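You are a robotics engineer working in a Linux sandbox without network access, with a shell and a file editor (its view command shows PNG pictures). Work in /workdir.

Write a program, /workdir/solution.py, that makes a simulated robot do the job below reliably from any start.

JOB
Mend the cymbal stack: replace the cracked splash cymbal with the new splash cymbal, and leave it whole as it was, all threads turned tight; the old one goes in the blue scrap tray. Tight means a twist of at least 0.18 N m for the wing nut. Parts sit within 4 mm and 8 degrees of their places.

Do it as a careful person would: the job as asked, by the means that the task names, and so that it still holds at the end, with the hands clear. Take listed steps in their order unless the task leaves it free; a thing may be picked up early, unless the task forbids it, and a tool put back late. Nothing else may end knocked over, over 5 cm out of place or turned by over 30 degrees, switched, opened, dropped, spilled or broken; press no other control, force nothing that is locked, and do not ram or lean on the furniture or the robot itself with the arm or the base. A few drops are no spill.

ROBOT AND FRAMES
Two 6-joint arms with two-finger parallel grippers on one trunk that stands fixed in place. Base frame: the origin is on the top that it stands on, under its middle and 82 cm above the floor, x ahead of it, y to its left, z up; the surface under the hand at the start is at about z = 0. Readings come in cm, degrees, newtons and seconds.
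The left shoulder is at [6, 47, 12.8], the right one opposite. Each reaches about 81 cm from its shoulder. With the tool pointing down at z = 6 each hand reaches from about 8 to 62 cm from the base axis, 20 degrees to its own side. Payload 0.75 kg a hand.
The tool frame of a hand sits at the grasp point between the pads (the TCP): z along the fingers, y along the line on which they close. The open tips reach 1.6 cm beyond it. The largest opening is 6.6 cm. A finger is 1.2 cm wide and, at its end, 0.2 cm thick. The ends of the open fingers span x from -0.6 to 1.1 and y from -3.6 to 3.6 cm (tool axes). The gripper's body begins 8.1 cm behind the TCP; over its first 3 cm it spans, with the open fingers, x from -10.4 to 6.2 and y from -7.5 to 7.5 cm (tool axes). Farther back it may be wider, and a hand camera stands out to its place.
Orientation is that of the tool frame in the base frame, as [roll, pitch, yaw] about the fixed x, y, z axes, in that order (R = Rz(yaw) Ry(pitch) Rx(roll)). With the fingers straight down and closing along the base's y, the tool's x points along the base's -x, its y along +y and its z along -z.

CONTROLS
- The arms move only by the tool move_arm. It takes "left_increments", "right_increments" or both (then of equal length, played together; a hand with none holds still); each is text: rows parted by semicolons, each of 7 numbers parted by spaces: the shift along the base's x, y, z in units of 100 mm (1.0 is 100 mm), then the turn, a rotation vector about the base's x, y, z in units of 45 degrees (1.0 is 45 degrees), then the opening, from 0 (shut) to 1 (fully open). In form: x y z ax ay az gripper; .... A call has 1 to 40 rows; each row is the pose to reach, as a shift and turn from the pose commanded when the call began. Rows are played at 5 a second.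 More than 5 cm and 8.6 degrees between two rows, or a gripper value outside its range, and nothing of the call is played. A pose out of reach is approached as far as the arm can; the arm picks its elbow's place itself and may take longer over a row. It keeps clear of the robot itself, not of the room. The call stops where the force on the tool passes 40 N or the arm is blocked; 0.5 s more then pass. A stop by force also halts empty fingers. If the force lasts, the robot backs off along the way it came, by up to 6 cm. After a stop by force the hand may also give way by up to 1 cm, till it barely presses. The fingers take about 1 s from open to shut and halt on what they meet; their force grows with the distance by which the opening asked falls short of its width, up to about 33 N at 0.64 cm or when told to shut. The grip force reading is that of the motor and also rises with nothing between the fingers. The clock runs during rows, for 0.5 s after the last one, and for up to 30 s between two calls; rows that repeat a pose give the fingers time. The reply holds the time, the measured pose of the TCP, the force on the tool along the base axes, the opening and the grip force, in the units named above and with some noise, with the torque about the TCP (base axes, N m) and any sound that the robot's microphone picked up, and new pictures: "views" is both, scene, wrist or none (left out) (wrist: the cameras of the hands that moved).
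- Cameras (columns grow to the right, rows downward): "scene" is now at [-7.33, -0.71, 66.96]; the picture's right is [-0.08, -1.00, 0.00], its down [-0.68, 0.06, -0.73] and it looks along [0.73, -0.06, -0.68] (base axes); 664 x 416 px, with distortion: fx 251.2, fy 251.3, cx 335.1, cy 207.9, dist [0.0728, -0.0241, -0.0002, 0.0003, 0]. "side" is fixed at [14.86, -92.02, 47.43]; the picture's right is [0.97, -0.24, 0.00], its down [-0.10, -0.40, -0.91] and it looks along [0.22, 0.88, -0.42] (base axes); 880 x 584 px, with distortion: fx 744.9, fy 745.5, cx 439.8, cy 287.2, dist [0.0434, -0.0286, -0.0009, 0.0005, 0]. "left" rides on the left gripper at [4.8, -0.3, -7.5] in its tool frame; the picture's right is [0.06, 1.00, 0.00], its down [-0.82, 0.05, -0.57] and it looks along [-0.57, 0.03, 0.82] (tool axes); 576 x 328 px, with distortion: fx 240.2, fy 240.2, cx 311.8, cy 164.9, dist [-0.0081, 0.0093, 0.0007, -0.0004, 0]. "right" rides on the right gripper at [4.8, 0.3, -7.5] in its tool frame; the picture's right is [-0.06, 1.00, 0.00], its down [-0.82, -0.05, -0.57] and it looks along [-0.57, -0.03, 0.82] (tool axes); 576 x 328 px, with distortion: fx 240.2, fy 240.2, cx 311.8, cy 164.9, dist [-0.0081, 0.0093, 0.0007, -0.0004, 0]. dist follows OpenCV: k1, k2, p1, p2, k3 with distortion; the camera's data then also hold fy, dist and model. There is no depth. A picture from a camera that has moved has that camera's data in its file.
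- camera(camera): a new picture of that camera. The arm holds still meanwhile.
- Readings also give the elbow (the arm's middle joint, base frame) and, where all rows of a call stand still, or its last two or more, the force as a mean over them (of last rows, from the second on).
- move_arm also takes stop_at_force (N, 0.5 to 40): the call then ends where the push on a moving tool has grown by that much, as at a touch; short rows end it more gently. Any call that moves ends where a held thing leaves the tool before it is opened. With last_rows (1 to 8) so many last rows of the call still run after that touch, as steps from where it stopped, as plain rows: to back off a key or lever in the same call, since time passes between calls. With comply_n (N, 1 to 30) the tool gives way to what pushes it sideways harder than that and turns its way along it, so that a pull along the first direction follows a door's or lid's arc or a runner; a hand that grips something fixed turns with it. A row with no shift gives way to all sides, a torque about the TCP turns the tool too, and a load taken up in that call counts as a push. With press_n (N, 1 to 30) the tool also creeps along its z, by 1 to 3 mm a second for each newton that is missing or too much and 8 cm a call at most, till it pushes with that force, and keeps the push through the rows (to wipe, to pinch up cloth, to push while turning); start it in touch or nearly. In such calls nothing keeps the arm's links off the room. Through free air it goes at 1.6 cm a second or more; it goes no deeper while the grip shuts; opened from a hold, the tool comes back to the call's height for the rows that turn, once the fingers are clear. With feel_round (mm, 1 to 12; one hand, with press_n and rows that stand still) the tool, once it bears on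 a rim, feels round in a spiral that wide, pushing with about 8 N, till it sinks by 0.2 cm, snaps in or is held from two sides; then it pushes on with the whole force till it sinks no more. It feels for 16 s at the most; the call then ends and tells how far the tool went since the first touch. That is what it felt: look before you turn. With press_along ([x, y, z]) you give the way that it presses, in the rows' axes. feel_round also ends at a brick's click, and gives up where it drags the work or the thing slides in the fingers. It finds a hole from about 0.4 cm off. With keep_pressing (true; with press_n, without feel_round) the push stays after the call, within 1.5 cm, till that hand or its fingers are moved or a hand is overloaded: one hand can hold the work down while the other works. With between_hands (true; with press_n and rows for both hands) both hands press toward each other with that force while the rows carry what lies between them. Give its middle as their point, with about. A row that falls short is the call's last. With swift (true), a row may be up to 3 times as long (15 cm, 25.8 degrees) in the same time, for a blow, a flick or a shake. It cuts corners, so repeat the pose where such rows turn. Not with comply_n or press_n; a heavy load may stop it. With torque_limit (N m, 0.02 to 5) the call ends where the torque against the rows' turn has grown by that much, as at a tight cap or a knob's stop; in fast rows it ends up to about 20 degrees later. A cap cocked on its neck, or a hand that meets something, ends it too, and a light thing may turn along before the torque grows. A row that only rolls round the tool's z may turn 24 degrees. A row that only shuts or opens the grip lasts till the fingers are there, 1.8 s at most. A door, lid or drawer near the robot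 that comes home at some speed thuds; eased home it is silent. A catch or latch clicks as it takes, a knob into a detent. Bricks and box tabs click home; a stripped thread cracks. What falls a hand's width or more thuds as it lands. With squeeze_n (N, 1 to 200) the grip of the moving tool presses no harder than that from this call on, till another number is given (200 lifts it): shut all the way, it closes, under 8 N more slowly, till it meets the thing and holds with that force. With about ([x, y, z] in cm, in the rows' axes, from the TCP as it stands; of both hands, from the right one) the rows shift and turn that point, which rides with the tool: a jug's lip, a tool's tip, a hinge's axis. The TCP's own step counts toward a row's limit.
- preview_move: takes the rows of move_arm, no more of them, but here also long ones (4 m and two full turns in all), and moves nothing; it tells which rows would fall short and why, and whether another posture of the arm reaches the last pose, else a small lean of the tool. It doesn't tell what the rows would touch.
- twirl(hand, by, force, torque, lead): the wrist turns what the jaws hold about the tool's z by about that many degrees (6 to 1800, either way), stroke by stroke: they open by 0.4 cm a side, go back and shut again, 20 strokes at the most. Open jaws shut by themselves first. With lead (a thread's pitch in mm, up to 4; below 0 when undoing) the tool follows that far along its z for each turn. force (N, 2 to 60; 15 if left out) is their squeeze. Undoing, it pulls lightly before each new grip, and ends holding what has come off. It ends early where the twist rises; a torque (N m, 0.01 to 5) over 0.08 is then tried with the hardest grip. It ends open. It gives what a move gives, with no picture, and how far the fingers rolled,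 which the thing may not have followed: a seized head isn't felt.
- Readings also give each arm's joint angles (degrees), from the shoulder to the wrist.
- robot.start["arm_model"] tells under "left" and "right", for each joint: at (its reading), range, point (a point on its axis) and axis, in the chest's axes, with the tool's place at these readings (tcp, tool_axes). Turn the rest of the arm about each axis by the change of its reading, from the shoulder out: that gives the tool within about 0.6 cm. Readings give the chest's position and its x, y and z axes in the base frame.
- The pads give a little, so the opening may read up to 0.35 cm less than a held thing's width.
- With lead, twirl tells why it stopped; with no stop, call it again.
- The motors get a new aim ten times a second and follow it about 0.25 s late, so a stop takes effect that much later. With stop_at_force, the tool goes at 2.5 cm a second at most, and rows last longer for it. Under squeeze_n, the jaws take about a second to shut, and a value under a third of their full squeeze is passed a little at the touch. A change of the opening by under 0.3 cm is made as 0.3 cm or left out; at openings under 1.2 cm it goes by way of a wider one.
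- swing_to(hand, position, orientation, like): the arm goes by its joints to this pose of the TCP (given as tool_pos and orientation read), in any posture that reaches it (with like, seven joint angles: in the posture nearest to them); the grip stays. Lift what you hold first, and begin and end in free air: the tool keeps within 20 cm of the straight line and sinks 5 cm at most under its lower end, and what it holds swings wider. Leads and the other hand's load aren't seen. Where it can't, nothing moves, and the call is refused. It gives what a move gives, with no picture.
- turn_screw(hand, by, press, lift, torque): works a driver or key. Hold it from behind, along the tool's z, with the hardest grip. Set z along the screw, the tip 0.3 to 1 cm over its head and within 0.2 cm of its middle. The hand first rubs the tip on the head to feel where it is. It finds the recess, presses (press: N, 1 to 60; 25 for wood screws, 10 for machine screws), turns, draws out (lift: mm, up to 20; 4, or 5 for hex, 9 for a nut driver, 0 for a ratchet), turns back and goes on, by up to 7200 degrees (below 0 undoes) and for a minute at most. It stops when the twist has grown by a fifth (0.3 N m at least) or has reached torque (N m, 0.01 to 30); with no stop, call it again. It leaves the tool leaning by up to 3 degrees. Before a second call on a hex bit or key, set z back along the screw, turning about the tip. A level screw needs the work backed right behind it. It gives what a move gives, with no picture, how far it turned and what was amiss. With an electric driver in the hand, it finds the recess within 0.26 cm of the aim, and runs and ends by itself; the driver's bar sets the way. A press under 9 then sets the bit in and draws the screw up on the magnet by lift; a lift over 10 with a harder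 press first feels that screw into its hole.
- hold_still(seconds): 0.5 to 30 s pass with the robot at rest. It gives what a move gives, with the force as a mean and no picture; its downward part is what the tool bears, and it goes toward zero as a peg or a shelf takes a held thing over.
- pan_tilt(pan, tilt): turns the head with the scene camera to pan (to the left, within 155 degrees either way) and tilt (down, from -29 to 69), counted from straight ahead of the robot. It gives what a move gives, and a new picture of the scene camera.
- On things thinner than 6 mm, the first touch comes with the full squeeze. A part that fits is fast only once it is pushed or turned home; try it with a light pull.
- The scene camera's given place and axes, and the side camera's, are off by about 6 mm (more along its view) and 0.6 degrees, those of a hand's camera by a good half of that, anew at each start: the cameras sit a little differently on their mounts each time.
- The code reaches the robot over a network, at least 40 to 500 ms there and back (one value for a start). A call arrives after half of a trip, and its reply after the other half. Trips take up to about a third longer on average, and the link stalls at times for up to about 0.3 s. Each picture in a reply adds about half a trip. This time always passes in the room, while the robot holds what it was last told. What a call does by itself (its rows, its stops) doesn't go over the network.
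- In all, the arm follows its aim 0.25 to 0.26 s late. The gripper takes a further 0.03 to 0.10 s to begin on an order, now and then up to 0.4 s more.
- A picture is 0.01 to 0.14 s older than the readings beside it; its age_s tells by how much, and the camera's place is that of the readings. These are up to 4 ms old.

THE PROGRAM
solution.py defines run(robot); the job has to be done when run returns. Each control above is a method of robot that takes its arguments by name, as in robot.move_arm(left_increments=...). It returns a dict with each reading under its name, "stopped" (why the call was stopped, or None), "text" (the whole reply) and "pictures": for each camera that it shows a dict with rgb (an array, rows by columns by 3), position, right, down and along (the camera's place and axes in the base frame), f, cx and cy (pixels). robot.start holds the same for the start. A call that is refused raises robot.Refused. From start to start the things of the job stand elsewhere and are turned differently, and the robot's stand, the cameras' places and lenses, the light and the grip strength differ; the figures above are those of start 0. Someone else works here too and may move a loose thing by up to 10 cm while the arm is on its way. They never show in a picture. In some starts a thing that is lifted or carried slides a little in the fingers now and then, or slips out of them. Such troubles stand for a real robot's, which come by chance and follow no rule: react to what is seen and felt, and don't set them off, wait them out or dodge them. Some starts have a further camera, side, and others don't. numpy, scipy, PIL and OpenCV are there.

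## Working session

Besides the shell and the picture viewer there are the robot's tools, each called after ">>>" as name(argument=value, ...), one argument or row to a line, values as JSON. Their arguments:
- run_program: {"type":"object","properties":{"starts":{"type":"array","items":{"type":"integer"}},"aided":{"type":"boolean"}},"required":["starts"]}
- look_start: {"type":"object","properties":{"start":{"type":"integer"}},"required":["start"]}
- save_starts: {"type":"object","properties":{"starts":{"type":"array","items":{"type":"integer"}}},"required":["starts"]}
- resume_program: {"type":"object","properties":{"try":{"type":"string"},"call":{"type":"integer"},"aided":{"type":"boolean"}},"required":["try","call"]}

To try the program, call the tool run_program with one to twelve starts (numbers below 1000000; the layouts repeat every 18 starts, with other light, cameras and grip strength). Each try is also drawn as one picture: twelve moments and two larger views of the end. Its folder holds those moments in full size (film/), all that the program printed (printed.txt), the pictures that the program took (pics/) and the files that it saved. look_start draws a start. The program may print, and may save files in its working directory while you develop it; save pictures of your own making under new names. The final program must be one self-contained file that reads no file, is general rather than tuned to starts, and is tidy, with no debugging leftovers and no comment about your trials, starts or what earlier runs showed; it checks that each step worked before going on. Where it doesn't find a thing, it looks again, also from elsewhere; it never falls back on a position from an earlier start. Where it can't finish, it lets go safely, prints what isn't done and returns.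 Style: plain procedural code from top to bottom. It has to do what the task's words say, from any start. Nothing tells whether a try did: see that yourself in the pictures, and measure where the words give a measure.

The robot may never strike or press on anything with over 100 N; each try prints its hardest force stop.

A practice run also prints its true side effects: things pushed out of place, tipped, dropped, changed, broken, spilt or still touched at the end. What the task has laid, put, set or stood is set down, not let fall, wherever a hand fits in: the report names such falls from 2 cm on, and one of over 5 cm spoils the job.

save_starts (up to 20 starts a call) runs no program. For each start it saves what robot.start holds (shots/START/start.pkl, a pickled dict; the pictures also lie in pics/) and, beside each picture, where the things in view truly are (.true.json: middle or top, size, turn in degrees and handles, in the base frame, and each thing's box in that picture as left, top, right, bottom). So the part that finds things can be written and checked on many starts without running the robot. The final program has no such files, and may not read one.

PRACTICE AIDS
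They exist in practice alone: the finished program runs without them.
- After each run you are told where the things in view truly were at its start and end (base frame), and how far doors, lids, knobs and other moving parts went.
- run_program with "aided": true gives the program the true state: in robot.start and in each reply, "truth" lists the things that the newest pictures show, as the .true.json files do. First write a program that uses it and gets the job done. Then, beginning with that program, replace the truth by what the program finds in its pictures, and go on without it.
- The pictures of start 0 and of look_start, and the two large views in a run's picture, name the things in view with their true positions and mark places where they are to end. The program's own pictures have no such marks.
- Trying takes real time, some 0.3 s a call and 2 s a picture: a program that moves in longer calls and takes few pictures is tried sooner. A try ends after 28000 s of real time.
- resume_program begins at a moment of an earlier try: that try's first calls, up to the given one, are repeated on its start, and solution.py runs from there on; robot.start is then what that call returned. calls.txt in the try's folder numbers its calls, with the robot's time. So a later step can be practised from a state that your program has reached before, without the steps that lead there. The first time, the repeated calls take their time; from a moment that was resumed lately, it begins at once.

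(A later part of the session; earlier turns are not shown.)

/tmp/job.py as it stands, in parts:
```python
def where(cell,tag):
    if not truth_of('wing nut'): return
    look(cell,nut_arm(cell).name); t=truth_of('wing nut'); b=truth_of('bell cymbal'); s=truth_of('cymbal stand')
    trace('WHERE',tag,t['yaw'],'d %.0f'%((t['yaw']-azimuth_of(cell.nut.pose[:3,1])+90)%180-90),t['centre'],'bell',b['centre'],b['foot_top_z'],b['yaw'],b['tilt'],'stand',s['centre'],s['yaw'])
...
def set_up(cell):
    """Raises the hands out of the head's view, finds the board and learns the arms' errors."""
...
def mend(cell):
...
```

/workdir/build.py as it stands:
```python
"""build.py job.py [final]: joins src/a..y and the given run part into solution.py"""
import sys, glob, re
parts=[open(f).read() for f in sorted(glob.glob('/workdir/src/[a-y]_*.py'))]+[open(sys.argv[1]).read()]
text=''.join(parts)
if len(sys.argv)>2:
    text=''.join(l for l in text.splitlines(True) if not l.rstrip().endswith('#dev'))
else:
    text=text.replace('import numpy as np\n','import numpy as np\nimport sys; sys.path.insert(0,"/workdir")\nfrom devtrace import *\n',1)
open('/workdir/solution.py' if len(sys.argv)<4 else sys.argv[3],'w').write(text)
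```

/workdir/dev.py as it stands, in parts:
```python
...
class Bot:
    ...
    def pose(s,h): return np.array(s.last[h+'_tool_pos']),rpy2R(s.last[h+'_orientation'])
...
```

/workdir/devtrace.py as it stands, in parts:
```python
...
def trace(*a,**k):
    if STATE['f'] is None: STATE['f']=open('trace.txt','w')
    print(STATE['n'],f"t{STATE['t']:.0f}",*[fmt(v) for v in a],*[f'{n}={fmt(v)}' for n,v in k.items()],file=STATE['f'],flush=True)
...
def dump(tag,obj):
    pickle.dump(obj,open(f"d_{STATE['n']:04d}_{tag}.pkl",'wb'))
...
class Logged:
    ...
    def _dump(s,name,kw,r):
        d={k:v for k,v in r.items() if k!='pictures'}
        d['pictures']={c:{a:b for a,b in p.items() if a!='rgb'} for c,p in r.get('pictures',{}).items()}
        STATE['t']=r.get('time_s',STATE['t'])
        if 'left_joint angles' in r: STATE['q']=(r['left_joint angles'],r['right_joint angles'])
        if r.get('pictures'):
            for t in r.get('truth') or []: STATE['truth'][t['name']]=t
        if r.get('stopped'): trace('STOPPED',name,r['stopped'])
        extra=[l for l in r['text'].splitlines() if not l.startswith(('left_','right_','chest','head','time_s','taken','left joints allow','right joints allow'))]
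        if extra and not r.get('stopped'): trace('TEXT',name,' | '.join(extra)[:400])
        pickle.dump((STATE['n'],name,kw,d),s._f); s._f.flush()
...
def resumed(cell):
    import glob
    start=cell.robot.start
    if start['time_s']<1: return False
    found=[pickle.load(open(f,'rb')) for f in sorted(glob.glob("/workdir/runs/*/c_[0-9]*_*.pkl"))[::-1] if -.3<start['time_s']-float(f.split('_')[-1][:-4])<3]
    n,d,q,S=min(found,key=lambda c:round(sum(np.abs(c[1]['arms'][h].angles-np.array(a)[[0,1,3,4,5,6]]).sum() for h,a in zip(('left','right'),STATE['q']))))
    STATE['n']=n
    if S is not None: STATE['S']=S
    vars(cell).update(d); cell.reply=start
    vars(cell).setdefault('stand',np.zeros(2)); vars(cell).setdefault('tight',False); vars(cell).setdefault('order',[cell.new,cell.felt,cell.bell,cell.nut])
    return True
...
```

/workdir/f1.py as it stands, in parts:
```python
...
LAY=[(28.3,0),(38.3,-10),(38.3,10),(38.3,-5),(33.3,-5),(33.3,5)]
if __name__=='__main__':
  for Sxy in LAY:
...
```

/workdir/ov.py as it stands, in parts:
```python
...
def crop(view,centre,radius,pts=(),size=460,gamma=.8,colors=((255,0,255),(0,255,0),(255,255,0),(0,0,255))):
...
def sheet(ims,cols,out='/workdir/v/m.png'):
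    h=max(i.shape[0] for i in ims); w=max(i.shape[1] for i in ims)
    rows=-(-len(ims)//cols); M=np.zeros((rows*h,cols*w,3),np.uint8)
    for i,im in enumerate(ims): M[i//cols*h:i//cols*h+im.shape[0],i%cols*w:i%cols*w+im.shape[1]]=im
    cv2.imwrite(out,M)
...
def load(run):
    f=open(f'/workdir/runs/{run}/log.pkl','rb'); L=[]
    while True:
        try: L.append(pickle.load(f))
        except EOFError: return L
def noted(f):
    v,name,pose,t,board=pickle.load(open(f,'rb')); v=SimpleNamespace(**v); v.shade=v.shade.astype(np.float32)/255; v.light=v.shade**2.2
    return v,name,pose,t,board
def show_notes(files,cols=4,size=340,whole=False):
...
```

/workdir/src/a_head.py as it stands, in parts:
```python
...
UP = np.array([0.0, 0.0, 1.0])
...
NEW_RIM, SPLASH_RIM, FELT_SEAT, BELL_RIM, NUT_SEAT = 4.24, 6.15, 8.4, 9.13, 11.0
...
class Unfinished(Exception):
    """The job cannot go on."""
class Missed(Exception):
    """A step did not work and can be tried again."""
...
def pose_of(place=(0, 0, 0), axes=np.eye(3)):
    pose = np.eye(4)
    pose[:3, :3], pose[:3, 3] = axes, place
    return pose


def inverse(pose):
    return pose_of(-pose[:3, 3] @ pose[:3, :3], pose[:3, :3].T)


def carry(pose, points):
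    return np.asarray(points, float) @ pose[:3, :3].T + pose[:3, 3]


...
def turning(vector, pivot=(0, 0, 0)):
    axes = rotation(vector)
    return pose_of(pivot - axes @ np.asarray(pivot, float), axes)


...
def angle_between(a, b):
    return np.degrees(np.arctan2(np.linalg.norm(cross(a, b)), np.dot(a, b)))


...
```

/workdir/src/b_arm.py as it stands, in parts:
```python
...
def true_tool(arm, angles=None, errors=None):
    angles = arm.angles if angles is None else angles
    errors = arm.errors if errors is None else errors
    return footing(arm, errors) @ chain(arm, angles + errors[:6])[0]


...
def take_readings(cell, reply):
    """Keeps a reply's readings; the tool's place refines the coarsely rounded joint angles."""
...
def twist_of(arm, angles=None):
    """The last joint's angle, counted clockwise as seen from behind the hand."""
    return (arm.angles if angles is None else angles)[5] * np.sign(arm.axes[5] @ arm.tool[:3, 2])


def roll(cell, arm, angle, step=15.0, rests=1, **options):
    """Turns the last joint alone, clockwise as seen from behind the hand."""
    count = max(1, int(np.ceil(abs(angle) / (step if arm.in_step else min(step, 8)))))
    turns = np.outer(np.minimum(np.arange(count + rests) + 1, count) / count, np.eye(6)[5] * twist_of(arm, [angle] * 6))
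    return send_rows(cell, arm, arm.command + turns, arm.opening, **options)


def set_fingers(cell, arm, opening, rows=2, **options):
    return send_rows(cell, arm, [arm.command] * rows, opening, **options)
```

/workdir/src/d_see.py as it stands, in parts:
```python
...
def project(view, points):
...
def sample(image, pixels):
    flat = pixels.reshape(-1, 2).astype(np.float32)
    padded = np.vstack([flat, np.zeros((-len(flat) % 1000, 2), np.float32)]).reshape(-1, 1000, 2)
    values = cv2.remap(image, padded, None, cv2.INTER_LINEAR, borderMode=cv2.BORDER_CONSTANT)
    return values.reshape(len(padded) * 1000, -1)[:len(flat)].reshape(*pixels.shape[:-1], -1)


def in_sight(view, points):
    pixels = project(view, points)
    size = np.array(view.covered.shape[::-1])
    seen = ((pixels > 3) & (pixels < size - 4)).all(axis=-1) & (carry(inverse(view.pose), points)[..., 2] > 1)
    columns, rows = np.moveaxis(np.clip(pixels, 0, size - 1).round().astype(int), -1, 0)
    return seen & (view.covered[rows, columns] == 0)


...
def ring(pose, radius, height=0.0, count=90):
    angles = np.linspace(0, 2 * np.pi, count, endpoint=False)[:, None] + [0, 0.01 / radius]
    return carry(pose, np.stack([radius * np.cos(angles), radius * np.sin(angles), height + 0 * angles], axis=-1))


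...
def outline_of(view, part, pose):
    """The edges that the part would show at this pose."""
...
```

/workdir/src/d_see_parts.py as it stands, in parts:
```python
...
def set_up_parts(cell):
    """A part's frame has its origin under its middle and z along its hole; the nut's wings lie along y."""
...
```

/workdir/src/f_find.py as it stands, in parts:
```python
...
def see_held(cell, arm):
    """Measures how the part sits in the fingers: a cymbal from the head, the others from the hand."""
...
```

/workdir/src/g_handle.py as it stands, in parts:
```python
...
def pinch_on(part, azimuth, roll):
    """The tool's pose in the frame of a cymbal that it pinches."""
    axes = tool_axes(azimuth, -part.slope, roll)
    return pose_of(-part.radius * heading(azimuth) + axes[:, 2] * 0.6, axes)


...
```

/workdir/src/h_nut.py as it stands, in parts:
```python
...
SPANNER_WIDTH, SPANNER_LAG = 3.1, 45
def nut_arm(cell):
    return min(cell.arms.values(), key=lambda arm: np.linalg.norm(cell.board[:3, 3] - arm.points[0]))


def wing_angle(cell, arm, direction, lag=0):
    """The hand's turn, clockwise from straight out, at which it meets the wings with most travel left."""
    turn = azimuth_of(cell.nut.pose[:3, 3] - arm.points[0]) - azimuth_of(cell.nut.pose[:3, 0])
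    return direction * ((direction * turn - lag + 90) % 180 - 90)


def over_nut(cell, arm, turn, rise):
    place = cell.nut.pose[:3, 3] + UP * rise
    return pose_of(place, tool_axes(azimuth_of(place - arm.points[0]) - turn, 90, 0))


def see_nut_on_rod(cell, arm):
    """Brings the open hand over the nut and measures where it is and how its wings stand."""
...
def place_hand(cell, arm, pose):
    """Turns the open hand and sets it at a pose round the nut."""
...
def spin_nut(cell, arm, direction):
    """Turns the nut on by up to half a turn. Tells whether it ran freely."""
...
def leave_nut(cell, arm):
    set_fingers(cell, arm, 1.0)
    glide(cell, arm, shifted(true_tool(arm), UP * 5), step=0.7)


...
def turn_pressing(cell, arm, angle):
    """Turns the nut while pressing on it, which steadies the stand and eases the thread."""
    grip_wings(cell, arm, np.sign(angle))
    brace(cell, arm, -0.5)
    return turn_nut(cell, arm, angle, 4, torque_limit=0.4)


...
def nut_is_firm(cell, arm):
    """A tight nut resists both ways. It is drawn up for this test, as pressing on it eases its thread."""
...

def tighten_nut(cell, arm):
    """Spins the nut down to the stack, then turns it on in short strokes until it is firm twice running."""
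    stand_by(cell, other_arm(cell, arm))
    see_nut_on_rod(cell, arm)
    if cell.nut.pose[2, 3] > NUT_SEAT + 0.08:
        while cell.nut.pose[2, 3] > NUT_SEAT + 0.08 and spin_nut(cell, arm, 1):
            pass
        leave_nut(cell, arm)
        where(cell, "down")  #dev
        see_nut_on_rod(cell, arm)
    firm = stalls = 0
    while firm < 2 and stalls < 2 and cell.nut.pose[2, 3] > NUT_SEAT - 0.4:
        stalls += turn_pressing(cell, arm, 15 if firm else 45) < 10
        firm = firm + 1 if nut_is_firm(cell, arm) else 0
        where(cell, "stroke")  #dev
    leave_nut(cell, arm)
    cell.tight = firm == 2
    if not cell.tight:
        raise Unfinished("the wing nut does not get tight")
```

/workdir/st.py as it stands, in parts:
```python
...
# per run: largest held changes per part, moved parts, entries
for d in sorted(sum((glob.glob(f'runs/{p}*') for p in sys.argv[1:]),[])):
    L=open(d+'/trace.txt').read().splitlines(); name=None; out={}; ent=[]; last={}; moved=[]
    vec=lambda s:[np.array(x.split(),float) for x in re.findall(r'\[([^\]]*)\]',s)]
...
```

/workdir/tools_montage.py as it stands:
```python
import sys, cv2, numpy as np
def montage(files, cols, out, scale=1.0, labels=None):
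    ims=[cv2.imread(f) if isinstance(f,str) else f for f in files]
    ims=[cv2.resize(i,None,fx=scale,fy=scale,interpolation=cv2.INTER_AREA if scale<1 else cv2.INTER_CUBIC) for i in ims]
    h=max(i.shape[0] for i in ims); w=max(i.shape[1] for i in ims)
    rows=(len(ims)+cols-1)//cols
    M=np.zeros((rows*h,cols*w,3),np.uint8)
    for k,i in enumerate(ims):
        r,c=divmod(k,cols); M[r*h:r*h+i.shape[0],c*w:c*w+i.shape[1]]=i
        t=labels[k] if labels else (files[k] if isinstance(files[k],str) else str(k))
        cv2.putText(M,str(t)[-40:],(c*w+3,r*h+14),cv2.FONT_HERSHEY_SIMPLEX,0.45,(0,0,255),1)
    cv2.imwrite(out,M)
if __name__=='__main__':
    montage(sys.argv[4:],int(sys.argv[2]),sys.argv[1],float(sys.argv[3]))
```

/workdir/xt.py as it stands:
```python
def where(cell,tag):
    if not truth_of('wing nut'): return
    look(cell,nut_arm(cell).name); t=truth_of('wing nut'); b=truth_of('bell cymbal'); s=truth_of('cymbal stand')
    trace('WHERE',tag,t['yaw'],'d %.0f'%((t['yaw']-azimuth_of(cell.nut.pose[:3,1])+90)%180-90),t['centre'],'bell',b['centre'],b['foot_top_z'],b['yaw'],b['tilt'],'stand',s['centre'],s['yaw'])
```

```bash
cd /workdir && python - <<'EOF'
p='src/h_nut.py'; s=open(p).read()
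a=s.index('    firm = stalls = 0')
s=s[:a]+'''    firm = 0
    while firm < 2 and cell.nut.pose[2, 3] > NUT_SEAT - 0.4:
        stalled = turn_pressing(cell, arm, 15 if firm else 45) < 10
        firm = firm + 1 if nut_is_firm(cell, arm) else 0
        where(cell, "stroke")  #dev
        if stalled and not firm:
            ease_off_nut(cell, arm)
            raise Missed("the wing nut caught before it was tight")
    leave_nut(cell, arm)
    cell.tight = firm == 2
    if not cell.tight:
        raise Unfinished("the wing nut does not get tight")
'''
s=s.replace('''def tighten_nut(cell, arm):''','''def ease_off_nut(cell, arm):
    """Two turns back let the stack spring up, so that the nut can bed down on it anew."""
    for _ in range(4):
        spin_nut(cell, arm, -1)
    leave_nut(cell, arm)


def tighten_nut(cell, arm):''')
open(p,'w').write(s)
EOF
cat > x19.py <<'EOF'
def spanner_test(cell,arm,direction):
    first = wing_angle(cell, arm, direction, SPANNER_LAG) - 20 * direction
    middle = over_nut(cell, arm, 0, 2.8) @ pose_of((-0.15, 0, 0))
    place_hand(cell, arm, middle @ turning(UP * first))
    set_fingers(cell, arm, SPANNER_WIDTH / 6.6, squeeze_n=200)
    log=[]; t0=twist_of(arm); T=0
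    while abs(twist_of(arm)-t0)<34 and T<.4:
        roll(cell,arm,direction*(1 if T>.12 else 2),4,rests=2); T=direction*cell.reply[arm.name+'_ft_torque'][2]; log.append('%.0f:%.0f'%(twist_of(arm)-t0,T*100))
    trace('SURVEY',direction,arm.force,' '.join(log))
    roll(cell,arm,-direction*6,4); set_fingers(cell,arm,1.0); where(cell,'after')

def run(robot):
    robot = Logged(robot)
    cell = SimpleNamespace(robot=robot, setbacks=0)
    set_up(cell)
    mend(cell)
    arm=nut_arm(cell)
    robot.hold_still(seconds=20)
    see_nut_on_rod(cell,arm)
    for d in (-1,1,-1): spanner_test(cell,arm,d)
    leave_nut(cell,arm)
EOF
./mx x19.py
```

```text
(no output)
```

>>> resume_program(
  try="058_start21",
  call=300,
  aided=true,
)

```text
start 21: the program ran to its end; ended at 1166 s after 242 calls; force stops 0; side effects: none; picture: runs/061_start21/film.png
truly, at the start (base frame, cm): new splash cymbal middle [39.3, 21.0, 5.4], turned -90.0 degrees; bell cymbal middle [38.3, -5.0, 10.0], turned -90.0 degrees; wing nut middle [38.3, -5.0, 12.4], turned -90.0 degrees; cracked splash cymbal middle [38.3, -5.0, 7.2], turned -90.0 degrees; scrap top [35.8, -30.0, 1.2], turned -90.0 degrees; cymbal stand middle [38.3, -5.0, 6.9], turned -90.0 degrees; blue scrap tray middle [35.8, -30.0, 2.2], turned -90.0 degrees; cymbal board middle [35.8, -5.5, 3.8], turned -90.0 degrees; cymbal leaflet middle [62.1, -7.3, 13.3], turned -88.0 degrees
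truly, at the end (base frame, cm): new splash cymbal middle [38.2, -4.9, 7.2], turned -99.0 degrees; bell cymbal middle [38.2, -5.1, 10.0], turned -127.0 degrees; wing nut middle [38.2, -5.1, 12.3], turned 59.0 degrees; cracked splash cymbal middle [34.4, -31.2, 2.4], turned -125.0 degrees; scrap top [35.8, -30.0, 1.2], turned -90.0 degrees; cymbal stand middle [38.2, -5.1, 6.9], turned -90.0 degrees; cymbal board middle [35.8, -5.5, 3.8], turned -90.0 degrees; cymbal leaflet middle [62.1, -7.3, 13.3], turned -88.0 degrees; blue scrap tray middle [35.8, -30.0, 2.2], turned -90.0 degrees
```

```bash
cd /workdir && ./tr 061 "SURVEY|WHERE|FIRM|STEP|MISSED|STOP" 220
```

```text
300 t733 STEP ['new', 'felt', 'bell', 'nut'] lost [] held [None, None]
363 t881 WHERE down 0.00 d 6 [38.3, -5.0, 12.4] bell [38.3, -5.0, 10.0] [9.1, 11.0] -127.00 0 stand [38.3, -5.0, 6.9] -90.00
376 t908 FIRM 11.005 False -0.50
379 t910 WHERE stroke -41.00 d -0 [38.3, -5.0, 12.4] bell [38.2, -5.0, 10.0] [9.1, 11.0] -127.00 0 stand [38.3, -5.0, 6.9] -90.00
386 t922 FIRM 10.991 False -11.50
389 t925 WHERE stroke -82.00 d -0 [38.3, -5.0, 12.4] bell [38.2, -5.0, 10.0] [9.1, 11.0] -127.00 0 stand [38.3, -5.0, 6.9] -90.00
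398 t940 FIRM 10.976 False -7.30
401 t942 WHERE stroke -123.00 d -0 [38.3, -5.0, 12.4] bell [38.2, -5.1, 10.0] [9.1, 11.0] -127.00 0 stand [38.3, -5.0, 6.9] -90.00
408 t954 FIRM 10.962 False -5.20
411 t957 WHERE stroke -163.00 d 0 [38.3, -5.0, 12.3] bell [38.2, -5.1, 10.0] [9.0, 10.9] -127.00 0 stand [38.3, -5.0, 6.9] -90.00
420 t974 FIRM 10.948 False -6.50
423 t976 WHERE stroke 156.00 d 0 [38.3, -5.0, 12.3] bell [38.2, -5.1, 10.0] [9.0, 10.9] -127.00 0 stand [38.3, -5.0, 6.9] -90.00
431 t990 FIRM 10.934 False -9.60
434 t993 WHERE stroke 115.00 d 1 [38.3, -5.0, 12.3] bell [38.2, -5.1, 10.0] [9.0, 10.9] -127.00 0 stand [38.3, -5.0, 6.9] -90.00
446 t1012 FIRM 10.918 True -1.60
449 t1014 WHERE stroke 71.00 d 1 [38.3, -5.0, 12.3] bell [38.2, -5.1, 10.0] [9.0, 10.9] -127.00 0 stand [38.3, -5.0, 6.9] -90.00
459 t1029 FIRM 10.913 True -3.90
462 t1031 WHERE stroke 56.00 d -0 [38.2, -5.1, 12.3] bell [38.2, -5.1, 10.0] [9.0, 10.9] -127.00 0 stand [38.2, -5.1, 6.9] -90.00
464 t1035 STEP ['new', 'felt', 'bell', 'nut'] lost [] held [None, None]
490 t1097 SURVEY -1 [-2.8 -1.6 -4.9] -2:2 -4:-1 -6:5 -8:1 -10:-0 -12:2 -14:3 -16:5 -18:1 -20:4 -22:1 -24:3 -26:2 -28:5 -29:27 -29:37 -29:44
493 t1100 WHERE after 57.00 d -0 [38.2, -5.1, 12.3] bell [38.2, -5.1, 10.0] [9.0, 10.9] -127.00 0 stand [38.2, -5.1, 6.9] -90.00
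513 t1127 SURVEY 1 [5.1 5.1 1.3] 2:2 4:3 6:0 8:2 10:0 12:4 14:0 16:4 18:0 20:1 22:3 24:3 26:2 28:5 29:13 29:29 30:41
516 t1130 WHERE after 57.00 d -0 [38.2, -5.1, 12.3] bell [38.2, -5.1, 10.0] [9.0, 10.9] -127.00 0 stand [38.2, -5.1, 6.9] -90.00
537 t1159 SURVEY -1 [-3.8 -4.8 -2.1] -2:3 -4:-3 -6:4 -8:2 -10:-0 -12:-0 -14:4 -16:3 -18:-1 -20:-1 -22:-0 -24:3 -26:1 -27:2 -29:21 -29:27 -29:36 -30:50
540 t1162 WHERE after 59.00 d 2 [38.2, -5.1, 12.3] bell [38.2, -5.1, 10.0] [9.0, 10.9] -127.00 0 stand [38.2, -5.1, 6.9] -90.00
```

```bash
cd /workdir; ./tr 058_start0 "STEP|MISSED|NOTE|held change|entry|fit|lowest|plan|settle" 190 | awk '/STEP ..new., .felt.\]/{c++} c>=1' | head -48
```

```text
256 t614 STEP ['new', 'felt'] lost [] held [None, 'bell']
257 t619 plan right {'room': (3.650799980869516), 'azimuth': (-0.883860565934107)}
263 t636 fit bell [-0.44  0.09 12.77] [-11.71  16.5  -80.44] share=0.90 n=110 miss=0.25
263 t636 NOTE held bell true [-0.3  0.2 13.7] tilt 19 yaw 179.00 err [ 0.16 -0.14 -0.03]
263 t636 held change [ 0.17  0.19  0.11 -1.62 -0.19  1.24]
268 t644 fit bell [-0.66  0.35 11.29] [ -6.27  10.27 -79.8 ] share=0.74 n=90 miss=0.48
268 t644 fit bell [-0.99  0.43 11.68] [ -5.85  10.99 -78.99] share=0.75 n=91 miss=0.47
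268 t644 NOTE held bell true [-0.4  0.2 11.2] tilt 20 yaw 179.00 err [-0.4   0.19  1.4 ]
268 t644 held change [ 0.29  1.31 -0.6  -8.84  1.15  2.3 ]
268 t644 entry [-0.65  0.36 13.39] [0.2 0.2 1.8]
270 t648 fit bell [-1.01  0.36 11.56] [ -4.98  10.5  -79.32] share=0.73 n=89 miss=0.46
270 t648 fit bell [-1.28  0.45 11.93] [ -4.96  11.12 -78.24] share=0.75 n=91 miss=0.45
270 t648 NOTE held bell true [-0.4  0.1 11. ] tilt 20 yaw 178.00 err [-0.7   0.31  1.85]
270 t648 held change [ 0.08  0.47 -0.42 -0.73  1.16  0.88]
270 t648 entry [-0.95  0.36 13.64] [ 0.5 -0.2 -2.2]
272 t654 fit bell [-1.32  0.35 12.01] [ -5.2   11.63 -78.15] share=0.74 n=90 miss=0.45
272 t654 fit bell [-1.62  0.45 12.42] [ -5.53  12.08 -76.9 ] share=0.74 n=90 miss=0.45
272 t654 NOTE held bell true [-0.4  0.  11. ] tilt 20 yaw 179.00 err [-1.02  0.4   2.34]
272 t654 held change [ 0.14  0.35 -0.42  1.04  1.56 -0.2 ]
272 t654 entry [-1.26  0.36 14.13] [ 1.6  3.6 -1.5]
274 t662 fit bell [-1.65  0.53 12.51] [ -5.96  12.21 -76.5 ] share=0.74 n=91 miss=0.44
274 t662 fit bell [-1.86  0.59 12.82] [ -6.58  12.38 -73.9 ] share=0.77 n=95 miss=0.43
274 t662 NOTE held bell true [-0.4  0.1 11.1] tilt 20 yaw 180.00 err [-1.25  0.46  2.64]
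274 t662 held change [ 0.08  0.27 -0.3   1.05  2.83 -0.95]
274 t662 entry [-1.47  0.53 14.53] [ 1.4  4.3 -3.2]
275 t666 MISSED the bell did not go over the rod
275 t666 STEP ['new', 'felt'] lost [] held [None, 'bell']
275 t666 plan right {'room': (3.717848647877117), 'azimuth': (-0.883860565934107)}
278 t668 fit bell [-0.82  0.17 12.69] [-11.65  16.43 -80.19] share=0.88 n=105 miss=0.35
278 t668 NOTE held bell true [-0.5  0.2 13.4] tilt 20 yaw 180.00 err [-0.02 -0.06  0.18]
278 t668 held change [ 0.21  0.23 -0.23 -1.81  0.17  1.13]
285 t679 fit bell [-0.46 -0.14  9.91] [-16.33  17.85 -79.35] share=0.98 n=120 miss=0.17
285 t679 NOTE held bell true [-0.2 -0.1 10.9] tilt 22 yaw 179.00 err [ 0.1  -0.03 -0.12]
285 t679 held change [-0.07 -0.32  0.22  2.49  0.46 -1.26]
285 t679 entry [ 0.21 -0.12 11.53] [-0.5  1.8  1.6]
286 t681 lowest [ 0.18 -0.23 11.24] [-0.1 -0.8  2. ]
290 t687 fit bell [-0.07 -0.11  9.12] [ 0.02  0.21 -0.05] share=0.95 n=89 miss=0.16
290 t687 NOTE again bell true [ 0.  -0.1 10. ] tilt 0 yaw 179.00 err [-0.07 -0.01  0.06]
290 t687 STEP ['new', 'felt', 'bell'] lost [] held [None, None]
290 t687 plan right {'room': 3.2, 'spin': 0, 'opening': 1.0}
294 t700 fit nut [-13.06  -7.21   0.83] [-1.05  1.68 58.75] share=0.69 n=116 miss=0.49
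294 t700 NOTE again nut true [-13.   -7.1   2.2] tilt 0 yaw -31.00 err [-0.04 -0.06  0.  ]
299 t710 fit nut [-13.61  -8.21   6.85] [-0.6   0.53 58.62] share=0.75 n=109 miss=0.45
299 t710 fit nut [-13.61  -8.21   6.85] [-0.63  0.51 58.57] share=0.75 n=109 miss=0.44
299 t710 NOTE held nut true [-13.5  -8.1   8.1] tilt 0 yaw -31.00 err [-0.11 -0.08  0.12]
299 t710 held change [ 0.02  0.01 -0.13  0.01 -1.08  0.17]
299 t710 plan right {'room': (8.671456093825455), 'azimuth': (49.11613943732452)}
303 t725 fit nut [ 0.02 -0.02 14.38] [-0.19  0.4  49.24] share=0.76 n=110 miss=0.47
```

```bash
cd /workdir && ./tr 058_start24 "STEP|MISSED|NOTE|held change|entry|fit|lowest|guesses" 190 | grep -B14 -A12 MISSED; echo; ./tr 057_start8 "STEP|MISSED|NOTE|held change|entry|fit|lowest|guesses" 190 | grep -B6 -A8 MISSED
```

```text
270 t634 fit felt [-0.    0.19 11.94] [  0.56   1.11 -67.94] share=0.60 n=64 miss=0.64
270 t634 fit felt [ 0.02  0.14 11.89] [  0.74   0.53 -68.22] share=0.73 n=68 miss=0.61
270 t634 fit felt [ 0.03  0.1  11.86] [  0.81   0.21 -68.45] share=0.86 n=83 miss=0.47
270 t634 fit felt [ 0.03  0.08 11.83] [  0.64   0.22 -68.5 ] share=0.91 n=86 miss=0.34
270 t634 fit felt [ 0.04  0.05 11.78] [  0.7   -0.09 -68.67] share=0.97 n=86 miss=0.26
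270 t634 fit felt [ 0.05  0.03 11.75] [  0.33  -0.06 -68.58] share=0.99 n=91 miss=0.28
270 t634 fit felt [ 0.06 -0.   11.71] [ -0.01  -0.02 -68.3 ] share=0.93 n=90 miss=0.37
270 t634 fit felt [ 0.04 -0.   11.72] [ -0.18   0.27 -67.95] share=0.85 n=75 miss=0.39
270 t634 NOTE held felt true [ 0.1  0.  13. ] tilt 1 yaw 171.00 err [-0.06  0.04  0.  ]
270 t634 held change [ 0.03  0.   -0.04 -0.61 -0.01  1.5 ]
270 t634 entry [ 0.04  0.05 11.78] [  6.7 -12.3   1.9]
271 t638 lowest [-0.03  0.01  8.48] [-1.2  0.9  3.2]
274 t642 fit felt [0.02 0.06 8.37] [  0.06   0.1  -68.86] share=0.85 n=126 miss=0.30
274 t642 NOTE again felt true [0.  0.  9.6] tilt 0 yaw 175.00 err [ 0.02  0.06 -0.01]
274 t642 MISSED the felt did not stay where it was set
274 t642 STEP ['new'] lost ['felt'] held [None, 'bell']
277 t646 fit felt [ 0.09 -0.05  8.31] [-0.28 -0.13 -0.32] share=0.95 n=144 miss=0.24
277 t646 NOTE again felt true [0.  0.  9.6] tilt 0 yaw 175.00 err [ 0.09 -0.04 -0.07]
277 t646 STEP ['new', 'felt'] lost [] held [None, 'bell']
284 t666 fit bell [-0.57 -0.23 12.59] [-14.22  13.25 -55.34] share=0.90 n=121 miss=0.28
284 t666 NOTE held bell true [-0.3 -0.1 13.5] tilt 19 yaw -103.00 err [ 0.01 -0.03 -0.02]
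284 t666 held change [ 0.08  0.2   0.03 -1.65 -0.63  1.56]
291 t676 fit bell [-0.55 -0.33 10.11] [-16.51  13.12 -55.23] share=1.00 n=134 miss=0.12
291 t676 NOTE held bell true [-0.3 -0.2 11.1] tilt 21 yaw -103.00 err [ 0.04  0.01 -0.1 ]
291 t676 held change [ 0.02 -0.05  0.    0.24  0.05  0.02]
291 t676 entry [ 0.   -0.08 11.75] [-0.3  0.9  2.4]
292 t678 lowest [ 0.03 -0.02 11.3 ] [ 0.5 -7.   2.7]

258 t625 NOTE held felt true [-0.1  0.1 12.9] tilt 0 yaw 109.00 err [ 0.01 -0.   -0.01]
258 t625 held change [ 0.01  0.   -0.02 -0.   -0.06 -0.02]
258 t625 entry [-0.09  0.1  11.67] [  6.4 -12.9   1.7]
259 t629 lowest [0.06 0.12 8.52] [ 0.3 -0.4  4.3]
262 t632 fit felt [-0.02  0.09  8.41] [  0.29  -0.03 -64.6 ] share=0.93 n=138 miss=0.24
262 t632 NOTE again felt true [0.  0.  9.6] tilt 0 yaw 111.00 err [-0.03  0.08  0.03]
262 t632 MISSED the felt did not stay where it was set
262 t632 STEP ['new'] lost ['felt'] held [None, 'bell']
265 t636 fit felt [0.04 0.   8.32] [ 0.15 -0.37  0.31] share=0.96 n=146 miss=0.19
265 t636 NOTE again felt true [0.  0.  9.6] tilt 0 yaw 111.00 err [ 0.03 -0.   -0.06]
265 t636 STEP ['new', 'felt'] lost [] held [None, 'bell']
272 t656 fit bell [-0.37  0.15 12.89] [-10.43  11.33 -54.81] share=0.80 n=106 miss=0.42
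272 t656 fit bell [-0.44  0.16 12.98] [ -9.98  11.71 -54.79] share=0.80 n=105 miss=0.41
272 t656 NOTE held bell true [ 0.   0.2 13.4] tilt 19 yaw -102.00 err [-0.14  0.01  0.41]
272 t656 held change [ 0.43  0.59  0.25 -5.81  0.28  2.46]
```

```bash
cd /workdir && sed -n '/def show_notes/,$p' ov.py; ./tr 058_start20 "NOTE held bell|entry" 150;  ./tr 058_start22 "NOTE held bell" 150; ./tr 058_start23 "NOTE held wing|held change" 150 | grep -A1 nut; python - <<'EOF'
from ov import *
import glob
fs=sorted(glob.glob('runs/058_start0/n_026[38]*')+glob.glob('runs/058_start0/n_0274*')+glob.glob('runs/058_start0/n_0285*'))
print(fs)
show_notes(fs,2,600)
EOF
```

```text
def show_notes(files,cols=4,size=340,whole=False):
    c=SimpleNamespace(); set_up_parts(c); ims=[]
    for f in files:
        v,name,pose,t,board=noted(f); part=next(p for p in c.parts if p.name==name)
        if pose is None or whole:
            im=(np.clip(v.shade,0,1)**.8*255).astype(np.uint8)[:,:,::-1].copy()
            if pose is not None:
                for u,w in project(v,outline_of(v,part,pose)[:,0]): cv2.circle(im,(int(u),int(w)),1,(255,0,255),-1)
            im=cv2.resize(im,(size,size*im.shape[0]//im.shape[1]),interpolation=cv2.INTER_AREA)
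        else: im=crop(v,carry(pose,UP*part.height/2),part.radius*1.45,[outline_of(v,part,pose)],size)
        cv2.putText(im,'/'.join(f.split('/')[-2:])[4:-4],(3,12),0,.42,(255,255,255),1); ims.append(im)
    sheet(ims,cols)
209 t510 NOTE held bell true [ 1.5 -0.3 22.9] tilt 1 yaw -51.00 err [-0.1  -0.09  0.09]
237 t584 entry [ 0.04  0.17 11.36] [ 1.5 -1.4  2.9]
257 t636 entry [-0.09  0.07 12.02] [ 0.7 -2.4  3. ]
268 t666 NOTE held bell true [-0.3 -0.3 13.5] tilt 19 yaw -105.00 err [-0.4   0.07  1.06]
283 t690 NOTE held bell true [-0.1 -0.2 10.7] tilt 24 yaw -103.00 err [-0.2  -0.02  0.37]
283 t690 entry [-0.02 -0.06 11.81] [-0.9 -1.6  4.9]
309 t759 entry [-0.1   0.11 12.57] [  4.1 -14.7   7.8]
311 t764 entry [ 0.05  0.03 11.89] [  7.5 -20.2   3.8]
207 t560 NOTE held bell true [ 2.2  0.5 22.9] tilt 1 yaw -50.00 err [ 0.09 -0.07  0.04]
265 t728 NOTE held bell true [-0.4 -0.3 13.5] tilt 19 yaw -103.00 err [-0.31  0.09  0.92]
271 t740 NOTE held bell true [ 0.  -0.3 10.7] tilt 24 yaw -102.00 err [-0.26  0.    0.46]
143 t339 NOTE held nut true [ 0.   0.1 17.1] tilt 0 yaw -58.00 err [ 0.03 -0.03  0.05]
143 t339 held change [-0.07  0.01 -0.16 -0.43  0.86  0.75]
145 t344 NOTE held nut true [-13.   -7.1   6.2] tilt 1 yaw -30.00 err [0.02 0.05 0.01]
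145 t344 held change [-0.17  0.01  0.   -0.12 -4.79  1.09]
--
281 t680 NOTE held nut true [-13.3  -7.2   8.1] tilt 0 yaw -30.00 err [0.03 0.05 0.05]
281 t680 held change [-0.05 -0.   -0.09 -0.09 -0.66 -0.36]
285 t695 NOTE held nut true [-0.3 -0.6 14.5] tilt 6 yaw -25.00 err [-0.   -0.04  0.05]
285 t695 held change [ 0.75 -0.06  1.6   1.14  7.4   0.16]
290 t704 NOTE held nut true [ 0.   0.  13.3] tilt 1 yaw -26.00 err [-0.03 -0.08  0.11]
290 t704 held change [-0.01 -0.   -0.05  0.09 -0.5  -0.95]
['runs/058_start0/n_0263_24_held.pkl', 'runs/058_start0/n_0268_25_held.pkl', 'runs/058_start0/n_0274_28_held.pkl', 'runs/058_start0/n_0285_30_held.pkl']
```

View /workdir/v/m.png

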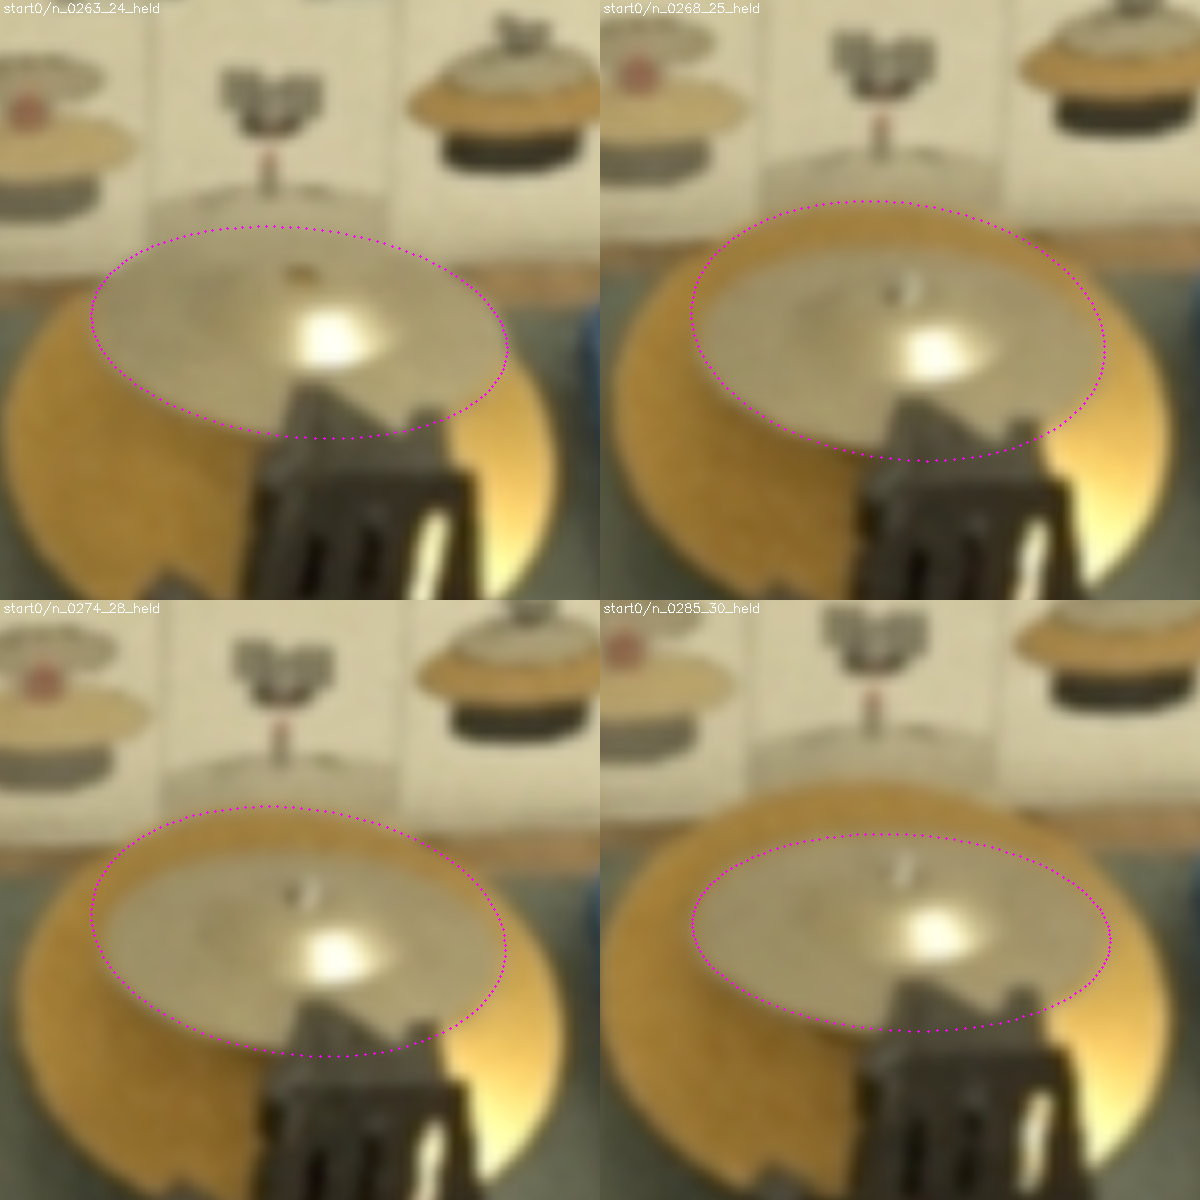

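```bash
cd /workdir && cat ov.py | head -60; cat > h1.py <<'EOF'
# offline: replays see_held on saved views of cymbals; prints errors against truth
import sys,glob,pickle,re,numpy as np,importlib,subprocess
subprocess.run('cat xt.py src/z_run.py > /tmp/job.py; python build.py /tmp/job.py final /workdir/lib_final.py',shell=True)
import lib_final as L
from types import SimpleNamespace
import cv2
def log_of(d):
    out={}; f=open(d+'/log.pkl','rb')
    while True:
        try: n,name,kw,r=pickle.load(f)
        except EOFError: return out
        out[n]=r
def view_from(v):
    v=SimpleNamespace(**v); v.shade=v.shade.astype(np.float32)/255; v.light=v.shade**2.2; return v
def cases(d,kinds=('bell cymbal','new splash','cracked splash'),tag='held'):
    log=log_of(d); cps=sorted((int(f.split('/')[-1].split('_')[1]),f) for f in glob.glob(d+'/c_[0-9]*'))
    shuts=[int(l.split()[0]) for l in open(d+'/trace.txt') if l.split()[2]=='shut']
    for f in sorted(glob.glob(d+f'/n_*_{tag}.pkl')):
        n=int(f.split('/')[-1].split('_')[1]); v,name,pose,t,board=pickle.load(open(f,'rb'))
        if name not in kinds or t is None: continue
        cp=pickle.load(open([c for k,c in cps if k<=n][-1],'rb')); cell=SimpleNamespace(**cp[1]); S=cp[3]
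        if S is None: continue
        for a in cell.arms.values(): a.held=None
        L.take_readings(cell,log[max(k for k in log if k<=n and 'left_joint angles' in log[k])])
        yield f,n,cell,view_from(v),next(p for p in cell.parts if p.name==name),pose,np.array(t['centre'])-S+cell.board[:3,3],t,max([s for s in shuts if s<=n] or [0])
def replay(d):
    memory={}; out=[]
    for f,n,cell,view,part,pose,true,t,shut in cases(d):
        arm=min(cell.arms.values(),key=lambda a:np.linalg.norm(L.true_tool(a)[:3,3]-true)+(50 if a.width>1 else 0))
        for p in cell.parts:
            if p is not part and p.pose is None: p.pose=L.pose_of((0,0,-50))
        tool=L.true_tool(arm); roll=min((90,-90),key=lambda r:-(tool@L.inverse(L.pinch_on(part,0,r)))[2,2])
        part.in_hand=memory.get((part.name,shut),L.inverse(L.pinch_on(part,0,roll))); part.pose=None; arm.held=part
        L.look=lambda cell,name:view
        good=L.see_held(cell,arm); memory[part.name,shut]=part.in_hand
        p=tool@part.in_hand; err=p[:3,3]+p[:3,2]*(part.height/2+.02)-true
        out.append((f,part.name,good,err,L.angle_between(p[:3,2],L.UP)-t['tilt'],p))
    return out
if __name__=='__main__':
    from multiprocessing import Pool
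    np.set_printoptions(precision=2,suppress=True)
    res=sum(Pool(2).map(replay,sorted(sum((glob.glob(f'runs/{p}*') for p in sys.argv[1:]),[]))),[])
    pickle.dump(res,open('/tmp/h1.pkl','wb'))
    for name in ('bell cymbal','new splash','cracked splash'):
        r=[x for x in res if x[1]==name]; e=np.array([x[3] for x in r])
        print(name,len(r),'good',sum(x[2] for x in r),'mean',e.mean(0),'rms',np.sqrt((e**2).mean(0)))
    for x in res:
        if np.linalg.norm(x[3])>.45 or not x[2]: print(x[0][5:],x[1][:4],x[2],x[3],'%.0f'%x[4])
EOF
time python h1.py 056 057 058
```

```text
import sys,pickle,glob,numpy as np,cv2
sys.path.insert(0,'/workdir')
from tools_montage import montage
import solution as S
from solution import *
from types import SimpleNamespace
np.set_printoptions(precision=2,suppress=True,linewidth=200)
def cell_of(run,tag):
    f=(glob.glob(f'/workdir/runs/{run}*/c_{tag}.pkl')+glob.glob(f'/workdir/runs/{run}*/c_{tag}_*.pkl'))[0]
    return SimpleNamespace(**pickle.load(open(f,'rb'))[1])
def views(run,tag): return [pickle.load(open(f,'rb')) for f in sorted(glob.glob(f'/workdir/runs/{run}/d_*_{tag}.pkl'))]
def crop(view,centre,radius,pts=(),size=460,gamma=.8,colors=((255,0,255),(0,255,0),(255,255,0),(0,0,255))):
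    c=project(view,np.asarray(centre,float)); r=radius*view.focal[0]/carry(inverse(view.pose),centre)[2]
    k=size/(2*r); M=np.array([[k,0,size/2-k*c[0]],[0,k,size/2-k*c[1]]])
    im=cv2.warpAffine((np.clip(view.shade,0,1)**gamma*255).astype(np.uint8)[:,:,::-1].copy(),M,(size,size),flags=cv2.INTER_CUBIC)
    for i,P in enumerate(pts):
        P=np.asarray(P); P=P[:,0] if P.ndim==3 else P
        if len(P)==0: continue
        for u,v in project(view,P)*k+M[:,2]:
            if abs(u)<5000 and abs(v)<5000: cv2.circle(im,(int(round(u)),int(round(v))),1,colors[i%len(colors)],-1)
    return im
def sheet(ims,cols,out='/workdir/v/m.png'):
    h=max(i.shape[0] for i in ims); w=max(i.shape[1] for i in ims)
    rows=-(-len(ims)//cols); M=np.zeros((rows*h,cols*w,3),np.uint8)
    for i,im in enumerate(ims): M[i//cols*h:i//cols*h+im.shape[0],i%cols*w:i%cols*w+im.shape[1]]=im
    cv2.imwrite(out,M)
def triangulate(vs,pixels):
    A=np.zeros((3,3));b=np.zeros(3)
    for v,p in zip(vs,pixels):
        d=ray_through(v,p); P=np.eye(3)-np.outer(d,d); A+=P; b+=P@v.pose[:3,3]
    return np.linalg.solve(A,b)
def uncrop(view,centre,radius,px,size=460):
    c=project(view,np.asarray(centre,float)); r=radius*view.focal[0]/carry(inverse(view.pose),centre)[2]
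    return c+(np.asarray(px,float)%size-size/2)*2*r/size
def load(run):
    f=open(f'/workdir/runs/{run}/log.pkl','rb'); L=[]
    while True:
        try: L.append(pickle.load(f))
        except EOFError: return L
def noted(f):
    v,name,pose,t,board=pickle.load(open(f,'rb')); v=SimpleNamespace(**v); v.shade=v.shade.astype(np.float32)/255; v.light=v.shade**2.2
    return v,name,pose,t,board
def show_notes(files,cols=4,size=340,whole=False):
    c=SimpleNamespace(); set_up_parts(c); ims=[]
    for f in files:
        v,name,pose,t,board=noted(f); part=next(p for p in c.parts if p.name==name)
        if pose is None or whole:
            im=(np.clip(v.shade,0,1)**.8*255).astype(np.uint8)[:,:,::-1].copy()
            if pose is not None:
                for u,w in project(v,outline_of(v,part,pose)[:,0]): cv2.circle(im,(int(u),int(w)),1,(255,0,255),-1)
            im=cv2.resize(im,(size,size*im.shape[0]//im.shape[1]),interpolation=cv2.INTER_AREA)
        else: im=crop(v,carry(pose,UP*part.height/2),part.radius*1.45,[outline_of(v,part,pose)],size)
        cv2.putText(im,'/'.join(f.split('/')[-2:])[4:-4],(3,12),0,.42,(255,255,255),1); ims.append(im)
    sheet(ims,cols)
bell cymbal 88 good 87 mean [-0.06 -0.02  0.21] rms [0.35 0.13 0.68]
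new splash 53 good 53 mean [ 0.13 -0.05 -0.11] rms [0.14 0.06 0.13]
cracked splash 56 good 56 mean [ 0.05 -0.01 -0.05] rms [0.13 0.05 0.08]
056_start1/n_0282_27_held.pkl bell True [ 0.4   0.1  -0.31] 0
056_start10/n_0295_29_held.pkl bell True [-0.24 -0.24  1.4 ] -9
056_start10/n_0297_30_held.pkl bell True [-0.65 -0.16  1.92] -8
056_start10/n_0301_31_held.pkl bell True [-0.92 -0.14  1.15] -1
056_start10/n_0304_32_held.pkl bell True [-0.49 -0.04  0.83] 0
057_start8/n_0272_27_held.pkl bell True [-0.2   0.01  0.5 ] -4
058_start0/n_0228_17_held.pkl new  True [ 0.33 -0.11 -0.36] 1
058_start0/n_0268_25_held.pkl bell True [-0.42  0.18  1.46] -8
058_start0/n_0270_26_held.pkl bell True [-0.72  0.3   1.91] -9
058_start0/n_0272_27_held.pkl bell True [-1.08  0.41  2.42] -8
058_start0/n_0274_28_held.pkl bell True [-1.34  0.47  2.77] -7
058_start0/n_0278_29_held.pkl bell True [-1.65  0.31  2.13] 0
058_start0/n_0285_30_held.pkl bell True [-1.39  0.57  2.86] -8
058_start20/n_0268_24_held.pkl bell False [ 0.    0.   -0.14] 1
real	0m13.049s
user	0m21.433s
sys	0m1.543s
```

```bash
cd /workdir && python - <<'EOF'
from ov import *
import glob
fs=['runs/056_start10/n_0295_29_held.pkl','runs/057_start8/n_0272_27_held.pkl','runs/058_start20/n_0268_24_held.pkl','runs/056_start1/n_0282_27_held.pkl','runs/058_start0/n_0228_17_held.pkl','runs/058_start0/n_0268_25_held.pkl']
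c=SimpleNamespace(); set_up_parts(c); ims=[]
for f in fs:
    v,name,pose,t,board=noted(f); part=next(p for p in c.parts if p.name==name)
    ims.append(crop(v,carry(pose,UP*part.height/2),part.radius*1.45,[outline_of(v,part,pose)],300))
    tint=v.shade/(v.shade.sum(2,keepdims=True)+.02)
    pts=ring(pose,.6*part.radius,.35*part.height,40)[:,0]; pts=pts[in_sight(v,pts)]
    ref=np.median(sample(tint,project(v,pts)),axis=0); d=np.linalg.norm(tint-ref,axis=2)
    v.shade=np.dstack([np.exp(-(d/.05)**2)]*3)
    ims.append(crop(v,carry(pose,UP*part.height/2),part.radius*1.45,[],300))
sheet(ims,4)
EOF
```

```text
(no output)
```

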